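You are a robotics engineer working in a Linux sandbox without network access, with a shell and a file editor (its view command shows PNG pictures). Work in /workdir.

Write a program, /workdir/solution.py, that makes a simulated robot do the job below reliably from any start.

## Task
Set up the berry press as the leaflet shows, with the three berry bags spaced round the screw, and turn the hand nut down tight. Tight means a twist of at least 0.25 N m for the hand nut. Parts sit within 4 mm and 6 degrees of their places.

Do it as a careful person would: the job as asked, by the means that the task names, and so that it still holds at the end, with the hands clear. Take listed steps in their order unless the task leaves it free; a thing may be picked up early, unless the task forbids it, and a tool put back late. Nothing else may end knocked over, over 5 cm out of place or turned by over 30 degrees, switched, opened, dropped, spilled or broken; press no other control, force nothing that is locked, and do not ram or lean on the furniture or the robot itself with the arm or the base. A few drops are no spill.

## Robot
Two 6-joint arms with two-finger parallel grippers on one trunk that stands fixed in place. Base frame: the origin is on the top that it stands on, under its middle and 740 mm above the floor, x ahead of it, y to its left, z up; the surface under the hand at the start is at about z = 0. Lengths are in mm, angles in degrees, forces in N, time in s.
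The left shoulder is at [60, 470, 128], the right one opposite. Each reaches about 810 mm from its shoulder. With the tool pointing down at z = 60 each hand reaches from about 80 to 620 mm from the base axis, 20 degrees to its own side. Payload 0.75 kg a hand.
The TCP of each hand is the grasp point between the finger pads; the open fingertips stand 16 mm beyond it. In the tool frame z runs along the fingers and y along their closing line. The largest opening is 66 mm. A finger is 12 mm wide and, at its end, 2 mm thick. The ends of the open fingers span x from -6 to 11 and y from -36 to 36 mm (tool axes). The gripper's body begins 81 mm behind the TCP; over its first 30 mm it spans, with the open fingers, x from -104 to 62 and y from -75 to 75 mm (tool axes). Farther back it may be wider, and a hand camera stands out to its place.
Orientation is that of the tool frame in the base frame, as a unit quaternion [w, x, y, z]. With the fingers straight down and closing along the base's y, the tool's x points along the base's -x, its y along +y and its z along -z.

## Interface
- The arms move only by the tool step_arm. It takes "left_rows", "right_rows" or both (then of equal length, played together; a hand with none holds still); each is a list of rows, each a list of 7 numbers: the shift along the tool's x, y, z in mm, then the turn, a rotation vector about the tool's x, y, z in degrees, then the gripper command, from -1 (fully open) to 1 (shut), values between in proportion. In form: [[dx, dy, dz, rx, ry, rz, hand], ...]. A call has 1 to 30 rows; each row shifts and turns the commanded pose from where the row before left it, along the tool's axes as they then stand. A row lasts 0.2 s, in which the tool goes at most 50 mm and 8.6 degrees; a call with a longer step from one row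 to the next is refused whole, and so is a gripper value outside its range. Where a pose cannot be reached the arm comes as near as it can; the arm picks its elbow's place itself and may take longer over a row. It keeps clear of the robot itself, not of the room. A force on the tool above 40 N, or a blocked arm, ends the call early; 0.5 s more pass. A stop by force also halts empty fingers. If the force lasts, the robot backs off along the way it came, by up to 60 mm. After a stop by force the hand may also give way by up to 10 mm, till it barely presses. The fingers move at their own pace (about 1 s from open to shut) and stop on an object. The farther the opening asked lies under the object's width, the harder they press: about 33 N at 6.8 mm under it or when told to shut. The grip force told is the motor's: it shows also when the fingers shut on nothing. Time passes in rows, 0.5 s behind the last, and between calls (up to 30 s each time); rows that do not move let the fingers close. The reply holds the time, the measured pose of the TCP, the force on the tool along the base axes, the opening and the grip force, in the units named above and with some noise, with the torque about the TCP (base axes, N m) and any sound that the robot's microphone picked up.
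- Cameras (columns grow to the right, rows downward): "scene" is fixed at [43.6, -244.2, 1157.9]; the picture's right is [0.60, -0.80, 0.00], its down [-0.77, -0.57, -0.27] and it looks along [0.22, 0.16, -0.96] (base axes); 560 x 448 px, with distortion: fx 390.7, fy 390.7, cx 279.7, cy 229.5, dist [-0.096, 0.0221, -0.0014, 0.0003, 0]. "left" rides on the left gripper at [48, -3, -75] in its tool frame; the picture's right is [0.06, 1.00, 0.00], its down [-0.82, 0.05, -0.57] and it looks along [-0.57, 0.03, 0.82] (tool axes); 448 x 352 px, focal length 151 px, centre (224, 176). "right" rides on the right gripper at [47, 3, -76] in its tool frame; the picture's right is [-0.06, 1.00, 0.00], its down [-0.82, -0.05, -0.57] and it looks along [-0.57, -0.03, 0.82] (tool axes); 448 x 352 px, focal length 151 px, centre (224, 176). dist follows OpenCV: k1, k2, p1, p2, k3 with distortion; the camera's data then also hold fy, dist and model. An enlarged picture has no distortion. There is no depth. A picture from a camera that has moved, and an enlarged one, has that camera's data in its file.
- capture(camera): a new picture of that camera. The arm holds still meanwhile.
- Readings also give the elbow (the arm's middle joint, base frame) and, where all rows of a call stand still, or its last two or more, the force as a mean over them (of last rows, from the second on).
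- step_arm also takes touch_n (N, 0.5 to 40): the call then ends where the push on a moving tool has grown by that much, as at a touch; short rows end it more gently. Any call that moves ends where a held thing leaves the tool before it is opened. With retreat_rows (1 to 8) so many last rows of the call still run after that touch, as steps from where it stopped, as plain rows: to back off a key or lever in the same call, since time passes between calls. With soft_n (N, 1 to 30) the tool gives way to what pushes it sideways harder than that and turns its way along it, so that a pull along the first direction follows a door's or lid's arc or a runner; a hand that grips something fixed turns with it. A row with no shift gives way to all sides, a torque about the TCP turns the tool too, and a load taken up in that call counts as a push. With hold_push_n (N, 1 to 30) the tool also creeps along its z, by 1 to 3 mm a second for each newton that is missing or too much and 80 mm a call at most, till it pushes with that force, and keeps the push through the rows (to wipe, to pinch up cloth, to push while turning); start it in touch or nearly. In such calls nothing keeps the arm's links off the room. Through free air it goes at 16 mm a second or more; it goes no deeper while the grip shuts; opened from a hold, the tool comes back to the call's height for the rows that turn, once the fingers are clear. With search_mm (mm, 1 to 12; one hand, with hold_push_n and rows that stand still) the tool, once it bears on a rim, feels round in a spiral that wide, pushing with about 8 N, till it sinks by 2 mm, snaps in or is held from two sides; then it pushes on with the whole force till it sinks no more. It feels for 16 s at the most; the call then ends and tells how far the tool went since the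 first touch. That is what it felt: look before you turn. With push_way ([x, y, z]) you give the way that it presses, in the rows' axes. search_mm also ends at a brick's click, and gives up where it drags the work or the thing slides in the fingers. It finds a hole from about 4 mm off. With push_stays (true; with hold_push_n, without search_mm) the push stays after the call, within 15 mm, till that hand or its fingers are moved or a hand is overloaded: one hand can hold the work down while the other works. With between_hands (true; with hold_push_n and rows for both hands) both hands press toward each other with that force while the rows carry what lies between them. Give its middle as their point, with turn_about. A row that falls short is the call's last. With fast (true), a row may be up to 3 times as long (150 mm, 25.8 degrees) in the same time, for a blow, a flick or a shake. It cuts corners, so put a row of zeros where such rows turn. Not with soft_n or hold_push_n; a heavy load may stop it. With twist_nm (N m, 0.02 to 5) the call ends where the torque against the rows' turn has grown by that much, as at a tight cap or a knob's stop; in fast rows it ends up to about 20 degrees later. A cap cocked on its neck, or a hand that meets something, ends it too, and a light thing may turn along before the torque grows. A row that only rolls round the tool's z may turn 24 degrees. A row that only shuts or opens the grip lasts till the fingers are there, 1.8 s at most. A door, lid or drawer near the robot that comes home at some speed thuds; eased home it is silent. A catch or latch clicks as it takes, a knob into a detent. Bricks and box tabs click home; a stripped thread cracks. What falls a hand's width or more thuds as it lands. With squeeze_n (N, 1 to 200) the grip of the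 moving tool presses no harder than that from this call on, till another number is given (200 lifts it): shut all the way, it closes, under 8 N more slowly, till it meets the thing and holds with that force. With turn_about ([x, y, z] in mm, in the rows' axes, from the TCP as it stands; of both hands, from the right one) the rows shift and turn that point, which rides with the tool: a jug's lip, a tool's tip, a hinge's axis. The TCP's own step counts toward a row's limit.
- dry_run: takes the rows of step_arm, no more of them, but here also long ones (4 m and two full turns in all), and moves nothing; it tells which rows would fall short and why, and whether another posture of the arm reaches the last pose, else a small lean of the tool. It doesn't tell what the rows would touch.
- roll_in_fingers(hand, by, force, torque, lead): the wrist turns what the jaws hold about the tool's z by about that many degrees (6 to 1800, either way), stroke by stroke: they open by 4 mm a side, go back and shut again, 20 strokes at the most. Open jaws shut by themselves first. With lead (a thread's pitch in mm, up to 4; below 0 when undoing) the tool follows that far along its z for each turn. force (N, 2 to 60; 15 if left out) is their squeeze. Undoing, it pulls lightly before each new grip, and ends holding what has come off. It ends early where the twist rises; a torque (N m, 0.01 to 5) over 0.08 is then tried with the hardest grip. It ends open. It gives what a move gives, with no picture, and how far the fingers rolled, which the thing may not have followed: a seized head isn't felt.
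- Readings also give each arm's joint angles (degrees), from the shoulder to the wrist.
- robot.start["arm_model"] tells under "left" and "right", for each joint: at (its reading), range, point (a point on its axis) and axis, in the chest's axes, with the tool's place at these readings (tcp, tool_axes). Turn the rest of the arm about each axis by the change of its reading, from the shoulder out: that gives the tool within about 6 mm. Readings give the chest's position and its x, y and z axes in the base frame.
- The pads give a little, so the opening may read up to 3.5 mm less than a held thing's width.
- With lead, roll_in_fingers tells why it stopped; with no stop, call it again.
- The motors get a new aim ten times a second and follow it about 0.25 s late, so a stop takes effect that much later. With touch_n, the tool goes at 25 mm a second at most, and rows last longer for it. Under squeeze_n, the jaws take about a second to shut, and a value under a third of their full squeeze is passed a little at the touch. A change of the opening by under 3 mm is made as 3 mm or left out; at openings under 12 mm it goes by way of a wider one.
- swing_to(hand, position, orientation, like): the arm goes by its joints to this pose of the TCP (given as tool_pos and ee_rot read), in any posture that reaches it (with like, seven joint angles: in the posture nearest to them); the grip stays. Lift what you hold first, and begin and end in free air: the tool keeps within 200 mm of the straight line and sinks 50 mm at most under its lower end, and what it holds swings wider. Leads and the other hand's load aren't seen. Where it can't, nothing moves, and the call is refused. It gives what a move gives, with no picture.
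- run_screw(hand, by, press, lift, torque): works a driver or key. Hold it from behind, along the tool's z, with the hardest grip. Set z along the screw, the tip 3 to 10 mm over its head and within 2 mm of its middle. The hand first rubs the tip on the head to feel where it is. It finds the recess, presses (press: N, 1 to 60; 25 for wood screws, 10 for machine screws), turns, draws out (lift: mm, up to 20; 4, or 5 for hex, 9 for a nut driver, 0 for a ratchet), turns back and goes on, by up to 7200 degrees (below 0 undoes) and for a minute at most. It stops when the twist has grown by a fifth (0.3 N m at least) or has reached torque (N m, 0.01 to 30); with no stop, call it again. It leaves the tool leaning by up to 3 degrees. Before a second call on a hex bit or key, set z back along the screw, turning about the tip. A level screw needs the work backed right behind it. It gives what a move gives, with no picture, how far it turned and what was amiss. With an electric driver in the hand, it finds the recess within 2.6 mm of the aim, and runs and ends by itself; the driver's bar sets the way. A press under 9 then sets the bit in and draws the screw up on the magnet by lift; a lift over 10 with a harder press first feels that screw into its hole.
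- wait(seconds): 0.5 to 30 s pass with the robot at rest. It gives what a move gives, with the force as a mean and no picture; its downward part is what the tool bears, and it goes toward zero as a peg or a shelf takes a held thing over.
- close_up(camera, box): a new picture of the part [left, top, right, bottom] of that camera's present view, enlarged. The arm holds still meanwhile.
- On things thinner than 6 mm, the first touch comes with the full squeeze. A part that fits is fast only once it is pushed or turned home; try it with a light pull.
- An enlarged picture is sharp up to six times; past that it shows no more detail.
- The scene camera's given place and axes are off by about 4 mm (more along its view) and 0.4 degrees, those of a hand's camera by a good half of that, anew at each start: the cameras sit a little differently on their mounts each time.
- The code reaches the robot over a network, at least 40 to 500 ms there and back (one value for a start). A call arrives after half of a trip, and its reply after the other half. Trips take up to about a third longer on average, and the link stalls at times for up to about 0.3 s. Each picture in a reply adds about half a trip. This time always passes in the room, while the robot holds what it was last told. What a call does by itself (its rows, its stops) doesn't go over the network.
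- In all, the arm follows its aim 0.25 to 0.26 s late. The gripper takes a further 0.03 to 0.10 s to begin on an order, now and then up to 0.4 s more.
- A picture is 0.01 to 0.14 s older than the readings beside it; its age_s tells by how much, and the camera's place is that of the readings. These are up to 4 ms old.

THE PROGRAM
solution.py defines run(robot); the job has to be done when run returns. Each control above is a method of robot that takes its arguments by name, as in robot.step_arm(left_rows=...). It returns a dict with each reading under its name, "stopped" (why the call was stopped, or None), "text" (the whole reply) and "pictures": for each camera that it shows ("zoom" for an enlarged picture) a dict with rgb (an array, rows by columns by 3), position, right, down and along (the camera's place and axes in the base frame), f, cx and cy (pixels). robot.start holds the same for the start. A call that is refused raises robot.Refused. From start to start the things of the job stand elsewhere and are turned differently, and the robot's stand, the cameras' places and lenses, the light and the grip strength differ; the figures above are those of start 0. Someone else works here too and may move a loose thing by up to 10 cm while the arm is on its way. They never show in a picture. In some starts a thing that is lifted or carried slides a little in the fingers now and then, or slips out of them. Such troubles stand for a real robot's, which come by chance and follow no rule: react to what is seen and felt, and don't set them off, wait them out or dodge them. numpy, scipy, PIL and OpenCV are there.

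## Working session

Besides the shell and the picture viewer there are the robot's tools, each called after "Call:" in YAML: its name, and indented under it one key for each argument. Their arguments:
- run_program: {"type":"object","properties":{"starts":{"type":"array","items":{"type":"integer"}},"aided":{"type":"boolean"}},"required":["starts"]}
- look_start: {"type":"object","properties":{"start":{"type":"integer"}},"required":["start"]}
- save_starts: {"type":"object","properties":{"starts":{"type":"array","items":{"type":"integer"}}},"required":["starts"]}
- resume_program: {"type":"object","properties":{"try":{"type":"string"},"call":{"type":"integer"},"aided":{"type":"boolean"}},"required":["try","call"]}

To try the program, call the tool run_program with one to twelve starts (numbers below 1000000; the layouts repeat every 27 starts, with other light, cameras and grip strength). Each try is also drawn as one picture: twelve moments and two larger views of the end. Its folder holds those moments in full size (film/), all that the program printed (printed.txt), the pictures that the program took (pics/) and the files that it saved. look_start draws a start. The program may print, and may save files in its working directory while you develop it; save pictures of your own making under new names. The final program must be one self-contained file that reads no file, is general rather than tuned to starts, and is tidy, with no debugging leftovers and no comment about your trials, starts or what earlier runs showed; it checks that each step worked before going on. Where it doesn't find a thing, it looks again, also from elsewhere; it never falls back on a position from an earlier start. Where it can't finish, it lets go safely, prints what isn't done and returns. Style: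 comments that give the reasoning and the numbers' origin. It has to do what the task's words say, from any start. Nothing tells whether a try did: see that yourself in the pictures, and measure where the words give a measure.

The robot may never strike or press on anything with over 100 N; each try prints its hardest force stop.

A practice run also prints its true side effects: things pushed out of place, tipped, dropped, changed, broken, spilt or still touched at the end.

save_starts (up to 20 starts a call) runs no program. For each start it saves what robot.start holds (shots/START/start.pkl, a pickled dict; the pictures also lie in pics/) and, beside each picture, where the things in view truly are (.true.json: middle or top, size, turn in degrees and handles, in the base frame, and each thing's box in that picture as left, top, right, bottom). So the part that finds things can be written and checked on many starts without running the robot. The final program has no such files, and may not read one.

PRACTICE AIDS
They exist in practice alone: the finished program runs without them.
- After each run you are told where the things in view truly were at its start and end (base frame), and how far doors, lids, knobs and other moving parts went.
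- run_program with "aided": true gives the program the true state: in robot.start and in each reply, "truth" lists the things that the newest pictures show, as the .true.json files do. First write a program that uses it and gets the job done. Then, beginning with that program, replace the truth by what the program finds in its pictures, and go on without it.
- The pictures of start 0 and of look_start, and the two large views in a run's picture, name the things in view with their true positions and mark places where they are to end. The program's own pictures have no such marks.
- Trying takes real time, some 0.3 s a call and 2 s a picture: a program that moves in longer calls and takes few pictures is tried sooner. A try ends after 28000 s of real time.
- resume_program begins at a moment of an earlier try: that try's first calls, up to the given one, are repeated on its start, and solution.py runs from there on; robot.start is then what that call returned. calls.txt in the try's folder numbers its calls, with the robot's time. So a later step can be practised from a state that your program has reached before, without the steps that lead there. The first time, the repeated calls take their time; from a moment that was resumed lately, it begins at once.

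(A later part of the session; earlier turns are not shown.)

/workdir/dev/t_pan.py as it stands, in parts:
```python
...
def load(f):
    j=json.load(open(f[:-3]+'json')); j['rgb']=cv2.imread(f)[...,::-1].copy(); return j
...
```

```bash
cd /workdir; cat src/a_base.py src/b_shapes.py src/c_vision.py
```

```text
"""Sets up the berry press: drain plate, three bags, ten staves, hoop, ram and hand nut.

Lengths are in mm and angles in degrees; a pose is a 4 x 4 matrix in the base frame.
"""
import itertools

import cv2
import numpy as np
from numpy.linalg import inv, norm
from scipy.optimize import least_squares
from scipy.spatial import ConvexHull
from scipy.spatial.transform import Rotation

DEG = np.pi / 180


class Trouble(Exception):
    """A step did not work out; its text says what was seen or felt."""


# ---------------------------------------------------------------- poses

def at(x=0.0, y=0.0, z=0.0):
    pose = np.eye(4)
    pose[:3, 3] = x, y, z
    return pose


def _turn(i, j, angle):
    pose = np.eye(4)
    pose[i, i] = pose[j, j] = np.cos(angle * DEG)
    pose[j, i] = np.sin(angle * DEG)
    pose[i, j] = -pose[j, i]
    return pose


def rx(angle):
    return _turn(1, 2, angle)


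def ry(angle):
    return _turn(2, 0, angle)


def rz(angle):
    return _turn(0, 1, angle)


def from_step(step):
    """The pose that a shift and a rotation vector (six numbers) lead to."""
    pose = at(*step[:3])
    pose[:3, :3] = cv2.Rodrigues(np.asarray(step[3:], float) * DEG)[0]
    return pose


def to_step(pose):
    return np.r_[pose[:3, 3], Rotation.from_matrix(pose[:3, :3]).as_rotvec() / DEG]


def carry(pose, points):
    return np.asarray(points, float) @ pose[:3, :3].T + pose[:3, 3]


def unit(vectors):
    return vectors / (norm(vectors, axis=-1, keepdims=True) + 1e-12)


def bearing(vector):
    return np.arctan2(vector[1], vector[0]) / DEG


def lean(pose):
    """The angle between a pose's z axis and the vertical."""
    return np.arccos(np.clip(pose[2, 2], -1, 1)) / DEG


def wrap(angle, period=360):
    return (angle + period / 2) % period - period / 2


# ---------------------------------------------------------------- shapes

class Solid:
    """A convex body, given by its corners. It blocks sight lines and paths."""

    def __init__(self, corners, planes=None):
        self.corners = np.asarray(corners, float)
        if planes is None:
            planes = ConvexHull(self.corners).equations
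            planes = planes[np.unique(planes.round(4) + 0.0, axis=0, return_index=True)[1]]
        self.planes = planes
        self.middle = (self.corners.min(0) + self.corners.max(0)) / 2
        self.radius = norm(self.corners - self.middle, axis=1).max()

    def moved(self, pose):
        return Solid(carry(pose, self.corners), self.planes @ inv(pose))

    def distance(self, points):
        """Exact over a face, a little short near an edge, negative inside."""
        return (points @ self.planes[:, :3].T + self.planes[:, 3]).max(-1)

    def hides(self, points, eye, swell):
        """Which sight lines pass through the body when it is swollen by so many mm."""
        start = points @ self.planes[:, :3].T + self.planes[:, 3] - swell
        slope = (eye - points) @ self.planes[:, :3].T
        cut = -start / np.where(abs(slope) < 1e-9, 1e-9, slope)
        enter = np.where(slope <= -1e-9, cut, 0).max(1).clip(min=0)
        return enter < np.where(slope > -1e-9, cut, 1).min(1).clip(max=1)


def box(xs, ys, zs):
    return np.array(list(itertools.product(xs, ys, zs)), float)


def ring(radius, z, count):
    angles = np.arange(count) * 2 * np.pi / count
    return np.c_[radius * np.cos(angles), radius * np.sin(angles), np.full(count, float(z))]


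class Shape:
    """A part as convex solids, with points along the edges that a camera can see."""

    def __init__(self, step=5.0):
        self.step = step
        self.solids = []
        self.edges = np.zeros((0, 6))       # point and direction
        self.flanks = np.zeros((0, 4))      # radius, z and normal of turned surfaces

    def line(self, a, b):
        a, b = np.asarray(a, float), np.asarray(b, float)
        count = int(np.clip(round(norm(b - a) / self.step), 1, 14))
        points = a + (b - a) * ((np.arange(count) + 0.5) / count)[:, None]
        self.edges = np.vstack([self.edges, np.c_[points, np.tile(unit(b - a), (count, 1))]])
        return self

    def loop(self, corners):
        for a, b in zip(corners, np.roll(corners, -1, axis=0)):
            self.line(a, b)
        return self

    def circle(self, radius, z):
        points = ring(radius, z, int(np.clip(2 * np.pi * radius / self.step, 16, 48)))
        self.edges = np.vstack([self.edges, np.c_[points, np.cross([0, 0, 1 / radius], points)]])
        return self

    def block(self, corners, edges=True):
        solid = Solid(corners)
        self.solids.append(solid)
        on_face = abs(solid.corners @ solid.planes[:, :3].T + solid.planes[:, 3]) < 1e-3
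        for i, j in itertools.combinations(range(len(corners) if edges else 0), 2):
            if (on_face[i] & on_face[j]).sum() >= 2:
                self.line(solid.corners[i], solid.corners[j])
        return self

    def turned(self, profile, outline=True):
        """A convex body of revolution about z, from (radius, z) pairs going up."""
        self.block(np.vstack([ring(r * 1.005, z, 20) for r, z in profile]), edges=False)
        for a, b in zip(np.array(profile[:-1], float), np.array(profile[1:], float)):
            count = int(norm(b - a) / self.step) if outline else 0
            normal = unit(np.array([b[1] - a[1], a[0] - b[0]]))
            for k in range(count):
                self.flanks = np.vstack([self.flanks, np.r_[a + (b - a) * (k + 0.5) / count, normal]])
        return self

    def outline(self, eye):
        """The edges, and the points where sight lines from eye graze turned surfaces."""
        r, z, out, up = self.flanks.T
        cosine = (r - up * (eye[2] - z) / out) / (norm(eye[:2]) + 1e-9)
        parts = [self.edges]
        for side in (-1, 1):
            angle = bearing(eye) * DEG + side * np.arccos(cosine.clip(-1, 1))
            points = np.c_[r * np.cos(angle), r * np.sin(angle), z]
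            normals = np.c_[out * np.cos(angle), out * np.sin(angle), up]
            parts.append(np.c_[points, unit(np.cross(normals, points - eye))][abs(cosine) < 1])
        return np.vstack(parts)


# The parts' sizes were measured in enlarged pictures from calibrated hand cameras.
# Each part's origin is in the middle of its foot; the pan's x points along its spout.
PAN_TOP, SOCKET_RADIUS, SCREW_TOP = 46.1, 67.13, 170.0
STAVE_SHOULDER = 94.0


def pan_shape():
    shape = Shape(6).turned([(104, 0), (104, 42)], outline=False).turned([(82, 30), (82, PAN_TOP)], outline=False)
    shape.turned([(8, PAN_TOP), (8, SCREW_TOP)], outline=False).block(box((100, 124), (-11, 11), (20, 42)), edges=False)
    shape.circle(104, 42).circle(98.9, 42).circle(82.05, PAN_TOP).circle(6.1, SCREW_TOP)
    for k in range(10):
        shape.loop(carry(rz(36 * k), box((59.9, 74.36), (-16.75, 16.75), (PAN_TOP,))[[0, 1, 3, 2]]))
    return shape


def stave_shape():
    shape = Shape(4).block(box((-7, 7), (-16.5, 16.5), (0, STAVE_SHOULDER)))
    return shape.block(np.vstack([box((-3.5, 3.5), (-11, 11), (STAVE_SHOULDER, 102)), box((-1.5, 1.5), (-8, 8), (108,))]))


def hoop_shape():
    shape = Shape(6).circle(76, 16).circle(72, 16).circle(76, 0).circle(72, 0)
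    wall = np.vstack([carry(rz(side * 9), box((72.5, 76.3), (0,), (0, 16))) for side in (-1, 1)])
    for k in range(20):
        shape.block(carry(rz(18 * k), wall), edges=False)
    return shape.block(box((76, 98), (-4, 4), (4, 16))).block(box((-98, -76), (-4, 4), (4, 16)))


def nut_shape():
    shape = Shape(3).turned([(15, 0), (15, 24)]).circle(15, 24).circle(8, 24)
    for k in range(4):
        shape.block(carry(rz(90 * k), box((14, 26), (-5, 5), (10, 24))))
    return shape


SHAPES = {
    'pan': pan_shape(),
    'stave': stave_shape(),
    'hoop': hoop_shape(),
    'nut': nut_shape(),
    'plate': Shape().turned([(56, 0), (56, 3)]).turned([(12, 3), (12, 20)]).circle(56, 3).circle(12, 20).circle(9, 20),
    'ram': Shape().turned([(55, 0), (55, 13)]).turned([(18, 13), (18, 56)])
                  .circle(55, 0).circle(55, 13).circle(18, 13).circle(18, 56).circle(9, 56),
    'bag': Shape(3).turned([(12, 0), (19, 8), (21.5, 18), (21.5, 32), (19, 42), (12, 50)]),
}


class Thing:
    """A part or an obstacle at a known place."""

    def __init__(self, kind, pose, shape=None):
        self.kind, self.shape = kind, shape or SHAPES[kind]
        self.put(pose)

    def put(self, pose):
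        self.pose, self.place = pose, pose[:3, 3]
        self.solids = [solid.moved(pose) for solid in self.shape.solids]


# The gripper in the tool frame, measured in pictures from the other hand. A row of FINGER
# is a cross-section: z, lowest and highest x, inner and outer face beyond half the opening.
FINGER = np.array([[16, -3.5, 9.5, 0, 2.5], [0, -9.5, 12.5, 1.5, 9], [-20, -16, 16, 4, 17],
                   [-45, -25, 26, 7, 26], [-81, -29, 30, 9, 29]])
GRIPPER_BODY = np.array(
    [[0, y, -98, 25] for y in range(-60, 61, 20)]                           # the fingers' rail
    + [[-24, 0, -98, 20], [51, 0, -86, 16], [36, 0, -108, 20]]              # its middle, the camera
    + [[-88, 0, -122, 38], [-106, 0, -112, 20], [-52, 0, -122, 28]]         # the bracket
    + [[0, 0, z, 40] for z in (-135, -170, -200)], float)                   # motor and wrist


def finger_points(gap, side, levels, across):
    low, high, inner, outer = (np.interp(-levels, -FINGER[:, 0], FINGER[:, k]) for k in range(1, 5))
    return np.vstack([np.c_[low + (high - low) * share, side * (gap / 2 + face), levels]
                      for share in np.linspace(0, 1, across) for face in (inner, outer)])


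def finger_solids(gap):
    return [Solid(finger_points(gap, side, FINGER[:, 0], 2)) for side in (-1, 1)]


def gripper_balls(gap):
    """The gripper as balls (x, y, z, radius); the slim fingers as points on their faces."""
    levels = np.array([16, 11, 5, -2, -10, -19, -29, -40, -52, -66, -80.0])
    points = np.vstack([finger_points(gap, side, levels, 4) for side in (-1, 1)])
    return np.vstack([np.c_[points, np.zeros(len(points))], GRIPPER_BODY])


# ---------------------------------------------------------------- seeing

def camera_pose(picture):
    pose = at(*picture['position'])
    left, _, right = np.linalg.svd(np.c_[picture['right'], picture['down'], picture['along']])
    pose[:3, :3] = left @ right
    return pose


def zoom_box(picture, pixel, half_width):
    """The box of the picture's own proportions round a pixel, within the sharp sixfold zoom."""
    size = np.array(picture['rgb'].shape[1::-1])
    half = np.clip(half_width / size[0], 1 / 12, 1 / 2) * size
    pixel = np.clip(pixel, half, size - half)
    return [int(round(value)) for value in (*(pixel - half), *(pixel + half))]


def edge_field(image, width):
    """Edge directions as (cos, sin) of twice their normal's angle, so that either contrast counts
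    alike and an edge of a few grey levels nearly as much as a strong one. It is spread by `width`
    pixels, and what is the same all round (the wood's grain) is taken off."""
    gx, gy = (cv2.Sobel(image, -1, *order) / 8 for order in ((1, 0), (0, 1)))
    field = np.dstack([(gx * gx - gy * gy).sum(2), 2 * (gx * gy).sum(2)])
    field /= (gx * gx + gy * gy).sum(2)[..., None] + 3.0 ** 2
    return cv2.GaussianBlur(field, (0, 0), width) - cv2.blur(field, (int(width * 12) | 1,) * 2)


class View:
    """An undistorted picture, its camera's pose, and the fingers that stand in it."""

    def __init__(self, picture, pose, fingers=()):
        self.rgb, self.f, self.pose, self.fingers = picture['rgb'], picture['f'], pose, fingers
        self.centre = np.array([picture['cx'], picture['cy']]) - 0.5    # in array indices
        self.size = np.array(self.rgb.shape[1::-1])

    def smooth(self):
        return cv2.GaussianBlur(self.rgb.astype(np.float32), (0, 0), 0.8)

    def local(self, points):
        return (points - self.pose[:3, 3]) @ self.pose[:3, :3]

    def project(self, points):
        local = self.local(points)
        return local[..., :2] / local[..., 2:].clip(min=1) * self.f + self.centre

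    def ray(self, pixel):
        return self.pose[:3, :3] @ np.r_[(pixel - self.centre) / self.f, 1]

    def shows(self, points, own=(), others=()):
        """Which points are in the picture and not hidden. A part's own solids are shrunk, so that
        its surface counts as seen; others are swollen, so that their edges aren't taken for its."""
        pixels, eye = self.project(points), self.pose[:3, 3]
        seen = (pixels > 3).all(1) & (pixels < self.size - 4).all(1) & (self.local(points)[:, 2] > 15)
        for solids, swell in ((self.fingers, 1.5), (own, -0.5), (others, 0.8)):
            for solid in solids if seen.any() else ():
                rays, middle = unit(points[seen] - eye), solid.middle - eye
                if len(rays) and middle @ middle - (rays @ middle).max() ** 2 < (solid.radius + 2) ** 2:
                    seen[seen] = ~solid.hides(points[seen], eye, swell)
        return seen

    def outline(self, shape, pose, others=()):
        """A part's visible edge points, their pixels, and the edges' normals in the picture."""
        edges = shape.outline(carry(inv(pose), self.pose[:3, 3]))
        points, along = carry(pose, edges[:, :3]), edges[:, 3:] @ pose[:3, :3].T
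        seen = self.shows(points, [solid.moved(pose) for solid in shape.solids], others)
        seen &= norm(np.cross(along, unit(points - self.pose[:3, 3])), axis=1) > 0.25   # not end on
        pixels = self.project(points[seen])
        along = unit(self.project(points[seen] + 0.01 * along[seen]) - pixels)
        return points[seen], pixels, along[:, ::-1] * [1, -1]


def nearest_edges(image, pixels, normals, reach):
    """How far along each normal the likeliest edge lies, and its step in grey levels per pixel."""
    steps = np.arange(-np.ceil(reach) - 1, np.ceil(reach) + 1.1, 0.5)
    sideways = (normals[:, ::-1] * [1, -1])[:, None, None] * np.arange(-2, 3)[:, None]
    grid = (pixels[:, None, None] + normals[:, None, None] * steps[:, None, None] + sideways).astype(np.float32)
    profile = cv2.remap(image, grid.reshape(len(pixels), -1, 2), None, cv2.INTER_CUBIC, borderMode=cv2.BORDER_REPLICATE)
    profile = profile.reshape(len(pixels), len(steps), 5, 3).mean(2)
    slope = norm(profile[:, 2:] - profile[:, :-2], axis=2)
    before, here, after, steps = slope[:, :-2], slope[:, 1:-1], slope[:, 2:], steps[2:-2]
    merit = (here >= after) * (here > before) * np.sqrt(here) * np.exp(-(steps / reach) ** 2)
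    best = np.arange(len(pixels)), merit.argmax(1)
    fraction = (before - after)[best] / np.minimum((before - 2 * here + after)[best], -1e-9)
    return steps[best[1]] + 0.25 * fraction.clip(-1, 1), here[best] * (merit[best] > 0)


FAINT = 2.4     # grey levels per pixel: about what the table's grain and the cameras' noise give


def fit(shape, pose, views, spread, reaches=(4, 2.5, 1.5, 1), others=(), frame=None):
    """Moves a part till its edges lie on those in the pictures.

    `spread` tells how far it may be off in each of the six freedoms, along the axes of `frame`
    (the base's axes at the part, if left out); `reaches` how many mm to search in each round.
    Returns the pose, the share of visible edge points that were met, and their number."""
    frame = at(*pose[:3, 3]) if frame is None else frame
    rest, step, stiffness = inv(frame) @ pose, np.zeros(6), 1 / np.array(spread, float) ** 2
    views = [(view, view.smooth()) for view in views if len(view.outline(shape, pose, others)[0]) > 5]
    met = np.zeros(0)
    for reach in reaches:
        marks = []
        for view, image in views:
            points, pixels, normals = view.outline(shape, pose, others)
            if len(points):
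                scale = view.f / np.median(view.local(points)[:, 2])       # pixels per mm
                span = max(reach * scale, 2.0)
                offset, slope = nearest_edges(image, pixels, normals, span)
                marks.append((view, carry(inv(pose), points), pixels + normals * offset[:, None], normals,
                              slope / (slope + 3 * FAINT) * (slope > FAINT), span, scale))
        for _ in range(4):
            matrix, vector, met = np.diag(stiffness), step * stiffness, np.zeros(0)
            for view, points, targets, normals, trust, span, scale in marks:
                points = carry(pose, points)
                local = view.local(points)
                miss = ((view.project(points) - targets) * normals).sum(1)
                pull = np.c_[normals, -(normals * local[:, :2]).sum(1) / local[:, 2]] * view.f / local[:, 2:]
                pull = pull @ view.pose[:3, :3].T @ frame[:3, :3]
                slopes = np.c_[pull, np.cross(carry(inv(frame), points) - step[:3], pull) * DEG]
                weight = trust / (1 + (3.5 * miss / span) ** 2) ** 2
                matrix = matrix + slopes.T @ (slopes * weight[:, None])
                vector = vector + slopes.T @ (weight * miss)
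                met = np.r_[met, (abs(miss) < max(1.0, 0.5 * scale)) & (trust > 0)]
            step = step - np.linalg.solve(matrix, vector)
            pose = frame @ from_step(step) @ rest
    return pose, met.sum() / (len(met) + 5), len(met)


def slide(shape, poses, view, reach, others=()):
    """Swings each of several guesses about the camera, by up to `reach` mm, to where its outline
    matches the picture best. Returns them with the best match first."""
    eye, found = view.pose[:3, 3], []
    span = int(reach * view.f / max(view.local(poses[0][:3, 3])[2], 60)) + 1
    field = np.pad(edge_field(view.smooth(), max(1.5, span / 40)), ((span, span), (span, span), (0, 0)))
    for pose in poses:
        _, pixels, normals = view.outline(shape, pose, others)
        if len(pixels):
            match = np.zeros((2 * span + 1,) * 2, np.float32)
            for (u, v), (a, b) in zip(pixels.round().astype(int), normals):
                match += field[v:v + 2 * span + 1, u:u + 2 * span + 1] @ np.float32([a * a - b * b, 2 * a * b])
            shift = np.array(np.unravel_index(match.argmax(), match.shape))[::-1] - span
            swing = np.cross(unit(view.ray(pixels.mean(0))), unit(view.ray(pixels.mean(0) + shift))) / DEG
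            found.append((match.max() / (len(pixels) + 10), at(*eye) @ from_step(np.r_[0, 0, 0, swing]) @ at(*-eye) @ pose))
    return [pose for _, pose in sorted(found, key=lambda pair: -pair[0])]


def redness(rgb):
    """Near 1 on the red enamel, near 0 on wood: wood has green well above blue and near its red."""
    red, green, blue = np.moveaxis(rgb.astype(np.float32) + 4, -1, 0)
    return np.clip((np.log(red / green) - 1.0 * np.log(green / blue).clip(min=0) - 0.3) / 0.3, 0, 1)
```

```bash
cd /workdir; cat src/d_arm.py src/e_world.py
```

```text
# ---------------------------------------------------------------- the arms

# The links and ranges are those of robot.start["arm_model"]; its third joint is fixed. Both arms
# are built alike, but the left one counts three joints the other way round.
SHOULDER = {'left': np.array([60, 470, 128.0]), 'right': np.array([60, -470, 128.0])}
SENSE = {'left': np.array([-1, 1, 1, -1, 1, -1]), 'right': np.ones(6)}
ELBOW, FOREARM, HAND = (59.55, 0, 300), 300, 199.7
# Kept well inside the ranges, and off the stretched elbow and the straight wrist.
LOWEST = np.array([-130, -95, 24, -160, 14, -167])
HIGHEST = np.array([130, 63, 165, 160, 119, 167])
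PARKED = np.array([0, -50, 112, 0, 95, 0.0])     # folded up over its own base
OPEN = 66.0


def links(side, q):
    """The poses of elbow, wrist and tool."""
    elbow = at(*SHOULDER[side]) @ rz(q[0]) @ ry(q[1]) @ at(*ELBOW) @ ry(q[2])
    wrist = elbow @ at(z=FOREARM) @ rz(q[3]) @ ry(q[4])
    return elbow, wrist, wrist @ rz(q[5]) @ at(z=HAND)


def forward(side, q):
    return links(side, q)[2]


def inverse(side, pose):
    """The joint angles for a tool pose, with the elbow up. Out of reach, the elbow is stretched."""
    wrist = pose[:3, 3] - HAND * pose[:3, 2] - SHOULDER[side]
    upper, kink = norm(ELBOW), np.arctan2(ELBOW[0], ELBOW[2])
    bend = np.arccos(np.clip((wrist @ wrist - upper ** 2 - FOREARM ** 2) / (2 * upper * FOREARM), -1, 1))
    pitch = np.arctan2(norm(wrist[:2]), wrist[2]) - np.arctan2(FOREARM * np.sin(bend), upper + FOREARM * np.cos(bend))
    q = bearing(wrist), (pitch - kink) / DEG, (bend + kink) / DEG
    rest = (rz(q[0]) @ ry(q[1] + q[2]))[:3, :3].T @ pose[:3, :3]
    return np.array([*q, bearing(rest[:2, 2]), lean(rest), bearing([-rest[2, 0], rest[2, 1]])])


def allowed(side, q):
    """Within the ranges, with the wrist not so near the shoulder's axis that it would whirl round."""
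    reach = (ry(q[1]) @ at(*ELBOW) @ ry(q[2]))[0] @ [0, 0, FOREARM, 1]
    return bool((q > LOWEST).all() and (q < HIGHEST).all() and reach > 70)


def straight(side, start, goal, step=12):
    """Joint angles along a straight move of the tool from one pose to another."""
    move = to_step(inv(start) @ goal)
    count = int(max(norm(move[:3]) / step, norm(move[3:]) / 4)) + 1
    return [inverse(side, start @ from_step(move * k / count)) for k in range(count + 1)]


def slack(q):
    """How far a joint's aim must lead it to keep it going down (first row) or up in angle, as
    measured in free air. Shoulder and elbow lift the arm's weight when their angle goes down."""
    shoulder = 1.5 + 1.4 * (ry(q[1]) @ at(*ELBOW))[0, 3] / 300
    return np.array([[-0.12, -max(shoulder, 0.6), -0.7, -0.12, -0.25, -0.12], [0.12, -0.15, 0.0, 0.12, 0.25, 0.12]])


class Arm:
    """One arm with its camera. Joint angles are the true ones: readings plus calibrated offsets."""

    def __init__(self, robot, side):
        self.robot, self.side, self.reply = robot, side, robot.start
        self.wide = robot.start['pictures'][side]
        self.offset = np.zeros(6)
        self.told_mount = inv(self.told_pose()) @ camera_pose(self.wide)
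        self.mount = self.told_mount
        self.opening = OPEN
        self.aim = None         # the joint readings that the motors aim at; unknown after a stop

    def told_pose(self):
        w, x, y, z = self.reply[self.side + '_ee_rot']
        pose = at(*self.reply[self.side + '_tool_pos'])
        pose[:3, :3] = Rotation.from_quat([x, y, z, w]).as_matrix()
        return pose

    @property
    def q(self):
        return inverse(self.side, self.told_pose()) + self.offset

    @property
    def pose(self):
        return forward(self.side, self.q)

    @property
    def gap(self):
        return self.reply[self.side + '_finger_gap']

    def look(self, point, radius):
        """An enlarged picture round a point. The joints creep, so the picture's own pose is used."""
        local = carry(inv(self.pose @ self.mount), point)
        scale = self.wide['f'] / max(local[2], 20)
        return self.look_box(zoom_box(self.wide, local[:2] * scale + [self.wide['cx'], self.wide['cy']], 1.27 * radius * scale))

    def look_box(self, corners):
        picture = self.robot.close_up(camera=self.side, box=corners)['pictures']['zoom']
        view = View(picture, None)
        view.reading, view.gap = inverse(self.side, camera_pose(picture) @ inv(self.told_mount)), self.gap
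        return self.place_view(view)

    def place_view(self, view):
        view.tool = forward(self.side, view.reading + self.offset)
        view.pose = view.tool @ self.mount
        view.fingers = [solid.moved(view.tool) for solid in finger_solids(view.gap)]
        return view

    def synchronise(self):
        """Rows count from the commanded pose, which no reading tells; swing_to sets it outright."""
        pose = self.told_pose()
        x, y, z, w = Rotation.from_matrix(pose[:3, :3]).as_quat()
        self.reply = self.robot.swing_to(hand=self.side, position=pose[:3, 3].tolist(), orientation=[w, x, y, z],
                                         like=list(self.reply[self.side + '_joint angles']))
        self.aim = inverse(self.side, pose)

    def send(self, aims, **options):
        """Plays joint aims, one row each, or more where a row would be too long."""
        rows, reached = [], []
        for start, goal in zip([self.aim] + aims, aims):
            for count in itertools.count(1):
                between = [start + (goal - start) * k / count for k in range(count + 1)]
                poses = [forward(self.side, q) for q in between]
                steps = [to_step(inv(a) @ b) for a, b in zip(poses, poses[1:])]
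                if all(norm(step[:3]) < 49 and norm(step[3:]) < 8.5 for step in steps):
                    break
            rows += [[*step.tolist(), 1 - 2 * self.opening / OPEN] for step in steps]
            reached += between[1:]
        for first in range(0, len(rows), 30):
            self.reply = self.robot.step_arm(**{self.side + '_rows': rows[first:first + 30]}, **options)
            self.aim = reached[first:first + 30][-1]
            if self.reply['stopped']:
                self.aim = self.q - self.offset
                self.stopped = True
                raise Trouble(f"the {self.side} arm was stopped: {self.reply['stopped']}")

    def follow(self, path, pace=1.0):
        """Goes through a list of joint angles, starting and ending gently, with the aims leading
        each joint by its slack. Pace 1 is 200 mm or 37 degrees a second."""
        path = np.array([self.q, *path])
        dense = [path[0]]
        for a, b in zip(path, path[1:]):
            count = int(abs(b - a).max() / 4) + 1
            dense += [a + (b - a) * (k + 1) / count for k in range(count)]
        dense, poses = np.array(dense), [forward(self.side, q) for q in dense]
        steps = np.array([to_step(inv(a) @ b) for a, b in zip(poses, poses[1:])])
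        rows = np.max([norm(steps[:, :3], axis=1) / 40, norm(steps[:, 3:], axis=1) / 7.4, abs(np.diff(dense, axis=0)).max(1) / 9], 0)
        way = np.r_[0, np.cumsum(rows / pace + 1e-9)]
        count = int(np.ceil(way[-1] + min(1.5, way[-1])))
        speed = np.minimum(np.minimum(np.arange(count), np.arange(count)[::-1]) * 0.35 + 0.4, 1)
        stops = np.cumsum(speed) / speed.sum() * way[-1]
        lead, last, aims = self.aim + self.offset - path[0], path[0], []
        for q in np.transpose([np.interp(stops, way, angles) for angles in dense.T]):
            down, up = slack(q)
            moves = abs(q - last) > 0.12
            lead = np.where(moves, np.where(q > last, up, down), lead)
            last = np.where(moves, q, last)
            aims.append(q + lead - self.offset)
        self.send(aims)

    def line(self, goal, pace=1.0):
        self.follow(straight(self.side, self.pose, goal)[1:], pace)

    def set_opening(self, opening, squeeze=None):
        self.opening = opening
        self.send([self.aim], **({} if squeeze is None else {'squeeze_n': squeeze}))


# ---------------------------------------------------------------- keeping clear

def fixed_solids(side):
    """The camera post between the arms, both arms' bases, and the other arm where it is parked."""
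    solids = [Solid(np.vstack([ring(48, 0, 8), ring(48, 60, 8), ring(30, 1000, 8)]))]
    for name, (x, y, _) in SHOULDER.items():
        solids.append(Solid(box((x - 100, x + 100), (y - 100, y + 100), (0, 20))))
        solids.append(Solid(np.vstack([ring(75, 0, 12), ring(75, 160, 12)]) + [x, y, 0]))
        if name != side:
            solids.append(Solid(box((x - 250, x + 280), (y - 90, y + 90), (260, 560))))
    return solids


class Space:
    """The room that one arm has, with its fingers at some opening and perhaps a load (points in
    the tool frame) between them."""

    def __init__(self, side, solids, gap=OPEN, load=()):
        self.side, self.solids = side, list(solids) + fixed_solids(side)
        self.balls = np.vstack([gripper_balls(gap), np.c_[np.reshape(load, (-1, 3)), np.zeros(len(load))]])
        self.middles = np.array([solid.middle for solid in self.solids])
        self.radii = np.array([solid.radius for solid in self.solids])

    def clearance(self, q, enough=40.0):
        """The least distance from the table and the solids, up to `enough`."""
        elbow, wrist, tool = links(self.side, q)
        forearm = elbow[:3, 3] + (wrist - elbow)[:3, 3] * np.linspace(0, 1, 7)[:, None]
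        points = np.vstack([carry(tool, self.balls[:, :3]), forearm])
        radii = np.r_[self.balls[:, 3], np.full(7, 42.0)]
        least = min(enough, (points[:, 2] - radii).min())
        apart = np.sqrt(((points ** 2).sum(1)[:, None] - 2 * points @ self.middles.T + (self.middles ** 2).sum(1)).clip(min=0))
        apart -= radii[:, None] + self.radii
        for k in np.flatnonzero(apart.min(0) < least):
            near = apart[:, k] < least
            if near.any():
                least = min(least, np.maximum(self.solids[k].distance(points[near]) - radii[near], apart[near, k]).min())
        return least

    def free(self, q, margin):
        return allowed(self.side, q) and self.clearance(q, margin) >= margin

    def route(self, start, goal, margin=28.0):
        """Joint angles that lead from start to goal: directly, by way of a lifted arm, or through
        the parked posture. Near either end, the room that there is at that end will do."""
        ends = [(forward(self.side, q), min(margin, self.clearance(q) - 3)) for q in (start, goal)]

        def passable(a, b):
            count = int(abs((b - a) * [1, 1, 1, 0.5, 0.5, 0.25]).max() / 1.5) + 1
            for q in a + (b - a) * np.random.default_rng(0).permutation(np.arange(count + 1) / count)[:, None]:
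                place = forward(self.side, q)[:3, 3]
                need = min(margin, *(room + 0.25 * norm(place - pose[:3, 3]) for pose, room in ends))
                if self.clearance(q, need) < need or not (allowed(self.side, q) or abs(q - start).max() < 8):
                    return False
            return True

        def lifted(q, by):
            return np.r_[q[0], max(q[1] - by, min(q[1], -45)), q[2:]]

        detours = [[]] + [[lifted((start + goal) / 2, by)] for by in (8, 16)]
        detours += [[lifted(start, a), lifted(goal, b)] for a, b in sorted(itertools.product((0, 8, 18, 35), repeat=2), key=sum)[1:]]
        detours += [[lifted(start, by), np.r_[start[0], PARKED[1:3], start[3:]], np.r_[goal[0], PARKED[1:3], goal[3:]], lifted(goal, by)]
                    for by in (0, 10, 25)]
        for detour in detours:
            path = [start, *detour, goal]
            if all(passable(a, b) for a, b in zip(path, path[1:])):
                return path[1:]
        raise Trouble(f'no free way for the {self.side} arm')
```

```bash
cd /workdir; cat src/f_calib.py dev/trailer.py dev/x_survey.py dev/t_cal.py
```

```text
# ---------------------------------------------------------------- calibration

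# Until the table has been surveyed, the arms stay above the screw and before the leaflet.
UNSURVEYED = [Solid(box((130, 800), (-700, 700), (0, 175))), Solid(box((560, 800), (-400, 620), (0, 290)))]
PLATFORM = at(z=PAN_TOP)


# Shoulder, elbow and wrist angles from which a hand's camera overlooks the table from about 400 mm
# up: near its own base, farther out, and farther out with the camera turned to look back.
OVERLOOKS = {'near': (-20, 86, 0, 117, 0), 'far': (-14, 88, 0, 88, 0), 'back': (12, 56, 0, 110, 160)}


def overlook(side, kind, inward):
    """Such a posture, swung by `inward` degrees from straight ahead toward the other arm."""
    return np.r_[inward if side == 'right' else -inward, OVERLOOKS[kind]].astype(float)


def sighting(arm, point, distance, azimuth, tilt, roll, off_axis):
    """The tool pose that has a point in view `off_axis` degrees from the fingers' direction. Up to
    25 degrees the view is free; beyond that it is the wedge between the fingers."""
    ahead = arm.mount[:3, 3] + distance * np.array([-np.sin(off_axis * DEG), 0, np.cos(off_axis * DEG)])
    return at(*point) @ rz(azimuth) @ ry(180 - tilt) @ rz(roll) @ at(*-ahead)


class Calibration:
    """The readings are off by degrees, but nearly all of that is a fixed offset in each joint and
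    in the camera's mount. The pan's sockets make a good target: each picture of them tells where
    the camera truly is, and from many the offsets and the pan's own place follow together."""

    def __init__(self, arms):
        self.arms, self.sightings, self.pan = list(arms), [], None
        self.values = np.zeros(12 * len(self.arms) + 3)
        self.spread = np.r_[([3] * 6 + [2.5] * 3 + [0.3] * 3) * len(self.arms), 200, 200, 90]

    def add(self, arm, view, pan_pose):
        if self.pan is None:
            self.pan = self.first = at(*pan_pose[:2, 3]) @ rz(bearing(pan_pose[:, 0]))
        self.sightings.append((arm, view.reading, inv(view.pose) @ pan_pose @ PLATFORM))

    def _adopt(self, values):
        for arm, own in zip(self.arms, values[:-3].reshape(-1, 12)):
            arm.offset, arm.mount = own[:6], arm.told_mount @ from_step(own[6:])
        self.pan = self.first @ at(*values[-3:-1]) @ rz(values[-1])

    def misses(self):
        back = inv(self.pan @ PLATFORM)
        return np.array([to_step(back @ forward(arm.side, reading + arm.offset) @ arm.mount @ seen)
                         for arm, reading, seen in self.sightings])

    def solve(self):
        def residuals(values):
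            self._adopt(values)
            misses = (self.misses() / [0.4, 0.4, 0.7, 0.2, 0.2, 0.15]).ravel()     # what a good fit leaves
            return np.r_[misses / (1 + (misses / 3) ** 2) ** 0.25, values / self.spread]
        self.values = least_squares(residuals, self.values, x_scale=self.spread.clip(max=10), max_nfev=25, ftol=1e-4).x
        self._adopt(self.values)


def match_pan(view, guess, reach, yaws=(0,), depths=(0,)):
    """The pan's pose in one picture, tried from several yaws and distances, and the share of its
    edge points met."""
    away = unit(guess[:3, 3] - view.pose[:3, 3])
    guesses = [at(*away * depth) @ guess @ rz(yaw) for yaw in yaws for depth in depths]
    best = guess, 0.0
    for pose in slide(SHAPES['pan'], guesses, view, reach)[:4]:
        for reaches in ((5, 3, 3), (2, 1.5, 1, 1)):
            pose, share, count = fit(SHAPES['pan'], pose, [view], [15] * 3 + [4] * 3, reaches)
        if count > 120 and share > best[1]:
            best = pose, share
        if best[1] > 0.83:
            break
    return best


def pan_postures(arm, middle, count):
    """Random postures clear of the table in which the camera looks steeply down on the pan."""
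    space, found = Space(arm.side, UNSURVEYED), []
    towards = bearing(middle - SHOULDER[arm.side])
    choices = np.random.default_rng(1).uniform([210, -90, -15, -165], [360, 90, 60, 165], (count, 4))
    for distance, azimuth, tilt, roll in choices:
        pose = sighting(arm, [*middle[:2], 60], distance, towards + azimuth, tilt, roll, 22)
        q, steepness = inverse(arm.side, pose), unit(carry(pose, arm.mount[:3, 3]) - middle)[2]
        if steepness > 0.75 and q[4] > 25 and space.free(q, 35):
            found.append((steepness, q))
    return found


def find_pan(arm):
    """The largest red patch on the table is the pan. Its sockets give the yaw but for tenths of a
    turn, and the spout, which one of them faces, the rest."""
    for kind, inward in (('far', 57), ('far', 42), ('back', 70)):
        arm.follow(Space(arm.side, UNSURVEYED).route(arm.q, overlook(arm.side, kind, inward)))
        wide = arm.look_box([0, 0, *arm.wide['rgb'].shape[1::-1]])
        table = np.mgrid[100:560:4, -320:320:4, 30:31].reshape(3, 115, 160).transpose(1, 2, 0)
        red = cv2.remap(redness(wide.smooth()), np.float32(wide.project(table)), None, cv2.INTER_LINEAR)
        red = cv2.GaussianBlur(red, (0, 0), 15)
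        middle = table[np.unravel_index(red.argmax(), red.shape)]
        postures = pan_postures(arm, middle, 300) if red.max() > 0.3 else []
        if not postures:
            continue
        above = max(postures, key=lambda pair: pair[0] - abs(pair[1] - arm.q).max() / 600)[1]
        arm.follow(Space(arm.side, UNSURVEYED).route(arm.q, above))
        view = arm.look(middle, 165)
        pose, share = match_pan(view, at(*middle[:2]), 65, range(0, 36, 6), (0, -14, 14, -28, 28))
        log('first', arm.side, middle, red.max(), above, 'share %.2f' % share, to_step(pose)); keep('first', view, pose)  #DBG
        if share > 0.7:
            spouts = [view.project(carry(pose @ rz(36 * k), box((110, 118), (-6, 0, 6), (35,)))) for k in range(10)]
            reds = cv2.remap(redness(view.smooth()), np.float32(spouts), None, cv2.INTER_LINEAR).mean(1)
            return view, pose @ rz(36 * reds.argmax())
    raise Trouble('the pan was not found')


def calibration_postures(arm, pan, count):
    """Postures that show the pan and differ as much as they can in every joint."""
    found = np.array([q for _, q in pan_postures(arm, pan[:3, 3], 1500)])
    chosen = [arm.q]
    for _ in range(count):
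        apart = norm((found[:, None] - chosen) / (found.std(0) + 5), axis=2).min(1)
        chosen.append(found[apart.argmax()])
    return sorted(chosen[1:], key=lambda q: q[5] * np.sign(-arm.q[5]))


def calibrate(calibration, arm):
    view, pose = find_pan(arm)
    if calibration.pan is not None:     # both arms must mean the same socket by the first
        pose = pose @ rz(36 * round(wrap(bearing(calibration.pan[:, 0]) - bearing(pose[:, 0])) / 36))
    calibration.add(arm, view, pose)
    calibration.solve()
    good = 0
    for q in calibration_postures(arm, calibration.pan, 10):
        try:
            path = Space(arm.side, UNSURVEYED).route(arm.q, q)
        except Trouble:
            continue
        arm.follow(path)
        view = arm.look(carry(calibration.pan, [0, 0, 60]), 125 if good > 1 else 145)
        pose, share = match_pan(view, calibration.pan, 12) if good > 2 else match_pan(view, calibration.pan, 45, (0, -4, 4), (0, -12, 12))
        log('cal', arm.side, q, 'share %.2f' % share, to_step(inv(calibration.pan) @ pose)); keep('cal', view, pose)  #DBG
        if share > 0.7:
            calibration.add(arm, view, pose)
            calibration.solve()
            good += 1
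    if good < 5:
        raise Trouble(f'the {arm.side} camera saw the pan too seldom to calibrate its arm')


# ---- development only
import pickle, time, os, sys
np.set_printoptions(precision=2, suppress=True, linewidth=200)
_ROBOT = [None]; _KEPT = []; _T0 = time.time()
class _Counting:
    def __init__(s, robot, calls=0): s._r = robot; s.calls = calls; s.t = 0; s.truth = robot.start.get('truth'); s.start = robot.start; s.Refused = robot.Refused
    def __getattr__(s, name):
        if name.startswith('_'): raise AttributeError(name)
        f = getattr(s._r, name)
        def g(**kw):
            r = f(**kw); s.calls += 1; s.t = r.get('time_s', s.t)
            if r.get('truth'): s.truth = r['truth']
            for k in r:
                if 'sound' in k or 'hear' in k or 'micro' in k: log('SOUND', k, r[k])
            return r
        return g
def log(*a):
    r = _ROBOT[0]; print('[%d %.0f %.0f]' % ((r.calls, r.t, time.time() - _T0) if r else (0, 0, 0)), *a, flush=True, file=open('log.txt', 'a') if r else sys.stdout)
def view_data(v):
    return dict(jpg=cv2.imencode('.png', v.rgb)[1], **{k: x for k, x in v.__dict__.items() if k not in ('rgb', 'fingers')})
def data_view(d):
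    v = View.__new__(View); v.__dict__.update(d); v.rgb = cv2.imdecode(d['jpg'], 1); del v.jpg
    v.fingers = [s.moved(v.tool) for s in finger_solids(v.gap)] if 'tool' in d else []
    return v
def keep(tag, view, *extra):
    if _ROBOT[0] is None: return
    with open('kept.pkl', 'ab') as f: pickle.dump((tag, _ROBOT[0].calls, view_data(view) if isinstance(view, View) else view, extra), f)
def kept(run):
    out = []
    with open(run + '/kept.pkl', 'rb') as f:
        while True:
            try: t, c, v, e = pickle.load(f)
            except EOFError: return out
            out.append((t, c, data_view(v) if isinstance(v, dict) and 'jpg' in v else v, e))
def overlay(view, items, sc=1, others=()):
    im = cv2.resize(view.rgb, None, fx=sc, fy=sc, interpolation=cv2.INTER_CUBIC)
    for shape, pose in items:
        for p in view.outline(shape, pose, others)[1]:
            cv2.circle(im, tuple(int(x) for x in np.round((p + 0.5) * sc * 16 - 8)), 12 if sc < 2 else 16, (0, 255, 0), -1, cv2.LINE_AA, 4)
    return im
def sheet(ims, cols, name='/workdir/m1.png'):
    h = max(i.shape[0] for i in ims); w = max(i.shape[1] for i in ims); M = np.zeros((h * ((len(ims) + cols - 1) // cols), w * cols, 3), np.uint8)
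    for k, i in enumerate(ims): M[k // cols * h:k // cols * h + i.shape[0], k % cols * w:k % cols * w + i.shape[1]] = i
    cv2.imwrite(name, M[..., ::-1])
def label(im, text):
    im = np.ascontiguousarray(im); cv2.putText(im, text, (3, 13), 0, 0.45, (0, 0, 0), 3); cv2.putText(im, text, (3, 13), 0, 0.45, (255, 255, 0), 1); return im

TOUR = [('back', 58), ('back', 18), ('far', 0), ('far', 36), ('far', 72), ('near', 85), ('near', 42), ('near', -3)]

def run(robot):
    robot = _ROBOT[0] = _Counting(robot)
    arms = [Arm(robot, s) for s in ('left', 'right')]
    for arm in arms:
        arm.synchronise(); arm.follow([PARKED])
    cal = Calibration(arms); views = []
    for arm in arms:
        calibrate(cal, arm)
        for k, (kind, inward) in enumerate(TOUR):
            arm.follow(Space(arm.side, UNSURVEYED).route(arm.q, overlook(arm.side, kind, inward)))
            for x, y in ((38, 0), (220, 0), (129, 95)):
                views.append((arm, k, arm.look_box([x, y, x + 190, y + 149])))
        arm.follow(Space(arm.side, UNSURVEYED).route(arm.q, PARKED))
    m = cal.misses(); log('rms', np.sqrt((m ** 2).mean(0)), cal.values, to_step(cal.pan))
    for arm, k, v in views: keep('survey', arm.place_view(v), arm.side, k)
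    robot.capture(camera='scene')
    keep('end', None, cal.pan, robot.truth, robot.start.get('truth'))
from lib import *
import sys
run=sys.argv[1]; s=int(run.split('start')[1])
class R: start=pickle.load(open(f'../shots/{s}/start.pkl','rb'))
arms=[Arm(R,h) for h in ('left','right')]; K=kept('../runs/'+run); cal=Calibration(arms); n=-1
for t,c,v,e in K:
    if t=='first': n+=1
    if t in('first','cal'):
        p=e[0]
        if cal.pan is not None: p=p@rz(36*round(wrap(bearing(cal.pan[:,0])-bearing(p[:,0]))/36))
        cal.add(arms[n],v,p); cal.solve()
for i in range(2): cal.solve(); print(cal.values,to_step(cal.pan))
for (a,q,_),m in zip(cal.sightings,cal.misses()): print(a.side,q,m)
f=[k for k in K if k[0]=='first']; sheet([overlay(k[2],[(SHAPES['pan'],k[3][0])]) for k in f],2)
```

```bash
cd /workdir/dev; python3 t_cal.py 013_start0; cat ../runs/013_start0/log.txt | cut -c1-220 | head -40
```

```text
[-0.96 -0.16 -0.05  0.01 -0.01  0.08  1.66  2.93 -0.07 -0.08  0.21  0.12  0.32  0.39  0.21 -3.42  3.65  0.98 -0.97 -0.03  0.12 -0.03  0.01  0.03 -9.65 -3.44 -1.  ] [288.64 -91.22   0.     0.     0.    26.38]
[-0.96 -0.16 -0.05  0.01 -0.01  0.08  1.66  2.93 -0.07 -0.08  0.21  0.12  0.32  0.39  0.21 -3.42  3.65  0.98 -0.97 -0.03  0.12 -0.03  0.01  0.03 -9.66 -3.44 -1.  ] [288.64 -91.22   0.     0.     0.    26.38]
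left [-74.17  21.6   48.93  15.79 101.34  27.99] [ 0.1  -0.17 -0.26 -0.01 -0.06 -0.03]
left [-55.15  35.36  34.84 -15.37  88.07 166.54] [-0.12 -0.01 -0.1  -0.   -0.22  0.04]
left [-50.95   4.61  87.07 -18.72  53.53 146.92] [ 0.08 -0.04  0.2   0.1  -0.18  0.01]
left [-72.28   7.97  73.13  17.36  67.69 115.5 ] [ 0.    0.08  0.05  0.06 -0.02 -0.03]
left [-57.51  31.88  38.51 -10.16 104.14  19.2 ] [-0.34  0.03 -0.2  -0.04 -0.09  0.  ]
left [-55.19  11.45  68.86 -13.99  87.17   8.16] [-0.07  0.01  0.09  0.06 -0.09  0.02]
left [-47.39  34.53  45.62 -38.95  91.77 -87.52] [ 0.    0.12  0.44  0.11 -0.19  0.06]
left [ -68.8     6.72   73.8    -6.69   66.57 -123.59] [-0.13  0.06 -0.03  0.11  0.07  0.02]
left [ -74.85   35.28   28.75    3.97   95.08 -134.51] [ 0.36 -0.12 -0.35 -0.06 -0.01 -0.01]
left [ -79.01  -10.69  110.75   17.07   31.83 -152.14] [-0.    0.2   0.12  0.09  0.13 -0.02]
left [ -34.33    6.97   94.53  -55.19   58.27 -153.02] [ 0.09 -0.23  0.54  0.14 -0.11 -0.01]
right [ 64.45  25.13  47.95   2.77 112.74  33.54] [ 0.08  0.21 -0.92 -0.46  0.4  -0.  ]
right [ 70.3  -19.34 108.31  -6.08  53.21 161.35] [ 0.37 -0.5   0.26 -0.   -0.13 -0.11]
right [ 27.3   12.24  67.38  41.52  92.58 135.66] [-0.85  0.85  0.31  0.4   0.04  0.  ]
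right [ 15.78 -30.7  125.42  49.94  76.62  16.53] [-0.25 -0.9   0.66  0.57  0.14 -0.29]
right [ 87.03  -3.44  96.62 -36.9   79.21 -73.45] [-0.22  0.42  0.05  0.04  0.09  0.18]
right [  56.96  -23.09  103.77   -4.29   61.99 -123.29] [ 0.58 -0.58  0.14 -0.04  0.02 -0.03]
right [  27.59    6.35   75.8    27.51   85.22 -144.12] [-0.79  0.44  0.33  0.38  0.18  0.08]
right [  39.01   35.18   35.98   23.31  107.43 -152.77] [0.22 0.7  0.83 0.37 0.12 0.31]
right [  87.14  -45.01  135.97  -36.58   41.22 -154.3 ] [ 1.02  0.32  1.95 -0.09 -0.34 -0.08]
right [  66.88   17.41   58.92   -8.36   90.87 -161.72] [-0.2  -0.17 -0.51  0.09  0.07  0.15]
right [  35.04  -41.03  131.61   29.19   40.4  -165.36] [ 0.09 -2.47 -0.28  0.02  0.25 -0.29]
[8 14 12] first left [300 -68  30] 0.67920727 [-74.13  21.83  48.21  15.9  101.62  28.51] share 0.90 [295.64 -83.73  -5.08   0.35   0.18  27.38]
[10 20 17] cal left [-55.19  34.49  35.09 -15.32  87.76 166.74] share 0.90 [4.1  5.55 0.62 0.66 0.08 0.05]
[12 23 20] cal left [-50.93   3.99  87.06 -18.95  53.4  146.55] share 0.91 [ 0.27 -0.2   0.27 -0.13  0.1  -0.1 ]
[14 25 22] cal left [-72.22   7.86  72.8   17.34  67.71 115.51] share 0.88 [-0.3   0.23 -0.06 -0.14 -0.11 -0.05]
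[16 30 26] cal left [-57.44  31.67  38.2  -10.14 104.2   18.87] share 0.87 [ 0.03 -0.75 -0.06  0.08  0.03  0.02]
[18 32 28] cal left [-55.18  11.17  68.61 -13.98  87.41   7.99] share 0.87 [-0.13  0.02  0.21 -0.01  0.12  0.03]
[20 37 31] cal left [-47.27  34.25  45.44 -39.41  91.69 -87.72] share 0.90 [-0.31  0.11  0.61  0.06  0.19  0.04]
[22 39 33] cal left [ -68.63    6.07   74.03   -7.18   66.31 -123.28] share 0.91 [-0.09 -0.34 -0.12 -0.22  0.03 -0.  ]
[24 42 36] cal left [ -74.78   34.56   29.36    3.78   94.49 -134.57] share 0.89 [ 0.01  0.46 -0.46 -0.02 -0.12 -0.03]
[26 46 39] cal left [ -79.13  -11.18  110.71   17.57   31.76 -152.61] share 0.90 [-0.24 -0.28  0.15 -0.23  0.01 -0.04]
[28 50 42] cal left [ -34.44    6.8    94.38  -55.34   57.94 -153.14] share 0.92 [ 0.16  0.39  0.76  0.05  0.15 -0.02]
[66 98 82] first right [280 -40  30] 0.7732597 [ 64.48  25.01  47.8    2.81 112.83  33.7 ] share 0.86 [279.66 -50.88   0.5    4.95   0.33  27.96]
[68 103 86] cal right [ 69.52 -19.77 109.39  -8.82  55.76 160.76] share 0.91 [ 2.83  2.12  1.67  0.8   0.28 -0.11]
[70 106 89] cal right [ 27.22  12.1   68.21  38.75  95.44 136.27] share 0.89 [-2.89  0.36  2.16 -0.04  0.59 -0.24]
[72 111 93] cal right [ 16.02 -30.5  125.99  46.8   79.99  17.28] share 0.91 [ 2.62  0.02 -0.31 -0.07  0.39 -0.62]
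[74 118 99] cal right [ 87.23  -3.23  97.06 -40.86  82.16 -72.7 ] share 0.90 [-0.25  0.1   0.56 -0.16  0.02  0.3 ]
[76 121 102] cal right [  56.47  -23.01  104.28   -7.08   65.12 -123.42] share 0.88 [ 0.87  1.07  0.13  0.01 -0.13  0.02]
[78 124 104] cal right [  27.64    6.79   75.62   24.17   88.99 -143.59] share 0.90 [-0.6  -1.96  0.38 -0.28  0.28  0.18]
[80 127 107] cal right [  39.31   36.23   34.53   19.83  111.78 -151.84] share 0.90 [-1.01  0.04  0.76 -0.17  0.3   0.35]
[82 132 111] cal right [  86.95  -44.78  136.05  -39.53   44.57 -154.3 ] share 0.91 [-0.97  1.69  2.57  0.46  0.03 -0.14]
[84 136 115] cal right [  66.91   17.72   59.02  -11.97   94.12 -160.95] share 0.91 [ 0.26 -0.1  -0.63 -0.07  0.05  0.16]
[86 139 118] cal right [  35.07  -41.02  132.29   26.01   43.59 -164.53] share 0.91 [ 2.84  0.69 -0.53 -0.26 -0.1  -0.35]
[120 179 150] rms [0.61 0.47 0.56 0.18 0.21 0.12] [-0.96 -0.16 -0.05  0.01 -0.01  0.06  1.66  2.92 -0.04 -0.08  0.21  0.12  0.34  0.4   0.21 -3.44  3.66  0.99 -0.92 -0.02  0.06 -0.04 -0.01  0.02  6.3  -8.14 -0.99] [288.6
```

```bash
cd /workdir/dev; python3 -c "
import pickle,numpy as np
np.set_printoptions(precision=2,suppress=True,linewidth=200)
for s in (0,8,3,13,12):
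    S=pickle.load(open(f'../shots/{s}/start.pkl','rb'))
    print(s,S['chest position'],S['chest axes'])
    for h in ('left','right'):
        m=S['arm_model'][h]
        print(h, {k:(v if k!='joints' else None) for k,v in m.items()} if s==0 else '')
        if s==0:
            for j in m['joints']: print(j)
"
```

```text
0 [0.1, 0.0, 128.0] [[1.0, -0.0004, 0.0], [0.0004, 1.0, 0.0], [0.0, 0.0, 1.0]]
left {'at': [51.12, 12.79, 0.0, 73.59, 0.0, 94.35, 50.97], 'range': [[-175.0, 175.0], [-104.0, 70.0], [0.0, 0.0], [2.0, 178.0], [-175.0, 175.0], [-105.0, 126.0], [-175.0, 175.0]], 'point': [[60.0, 470.0, -48.0], [60.0, 470.0, 0.0], [60.0, 470.0, 0.0], [138.1, 373.1, 279.4], [263.4, 217.7, 292.0], [326.0, 140.0, 298.4], [325.2, 141.0, 193.6]], 'axis': [[0.0, 0.0, -1.0], [0.7785, 0.6276, 0.0], [0.0, 0.0, 0.0], [0.7785, 0.6276, 0.0], [-0.6264, 0.777, -0.0631], [0.7785, 0.6276, 0.0], [0.008, -0.01, 0.9999]], 'slides': [False, False, False, False, False, False, False], 'tcp': [324.5, 142.0, 98.6], 'tool_axes': [[-1.0, 0.0018, 0.0072], [0.0019, 0.9999, 0.0099], [-0.0072, 0.01, -0.9999]]}Traceback (most recent call last):
  File "<string>", line 11, in <module>
    for j in m['joints']: print(j)
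             ~^^^^^^^^^^
KeyError: 'joints'
```

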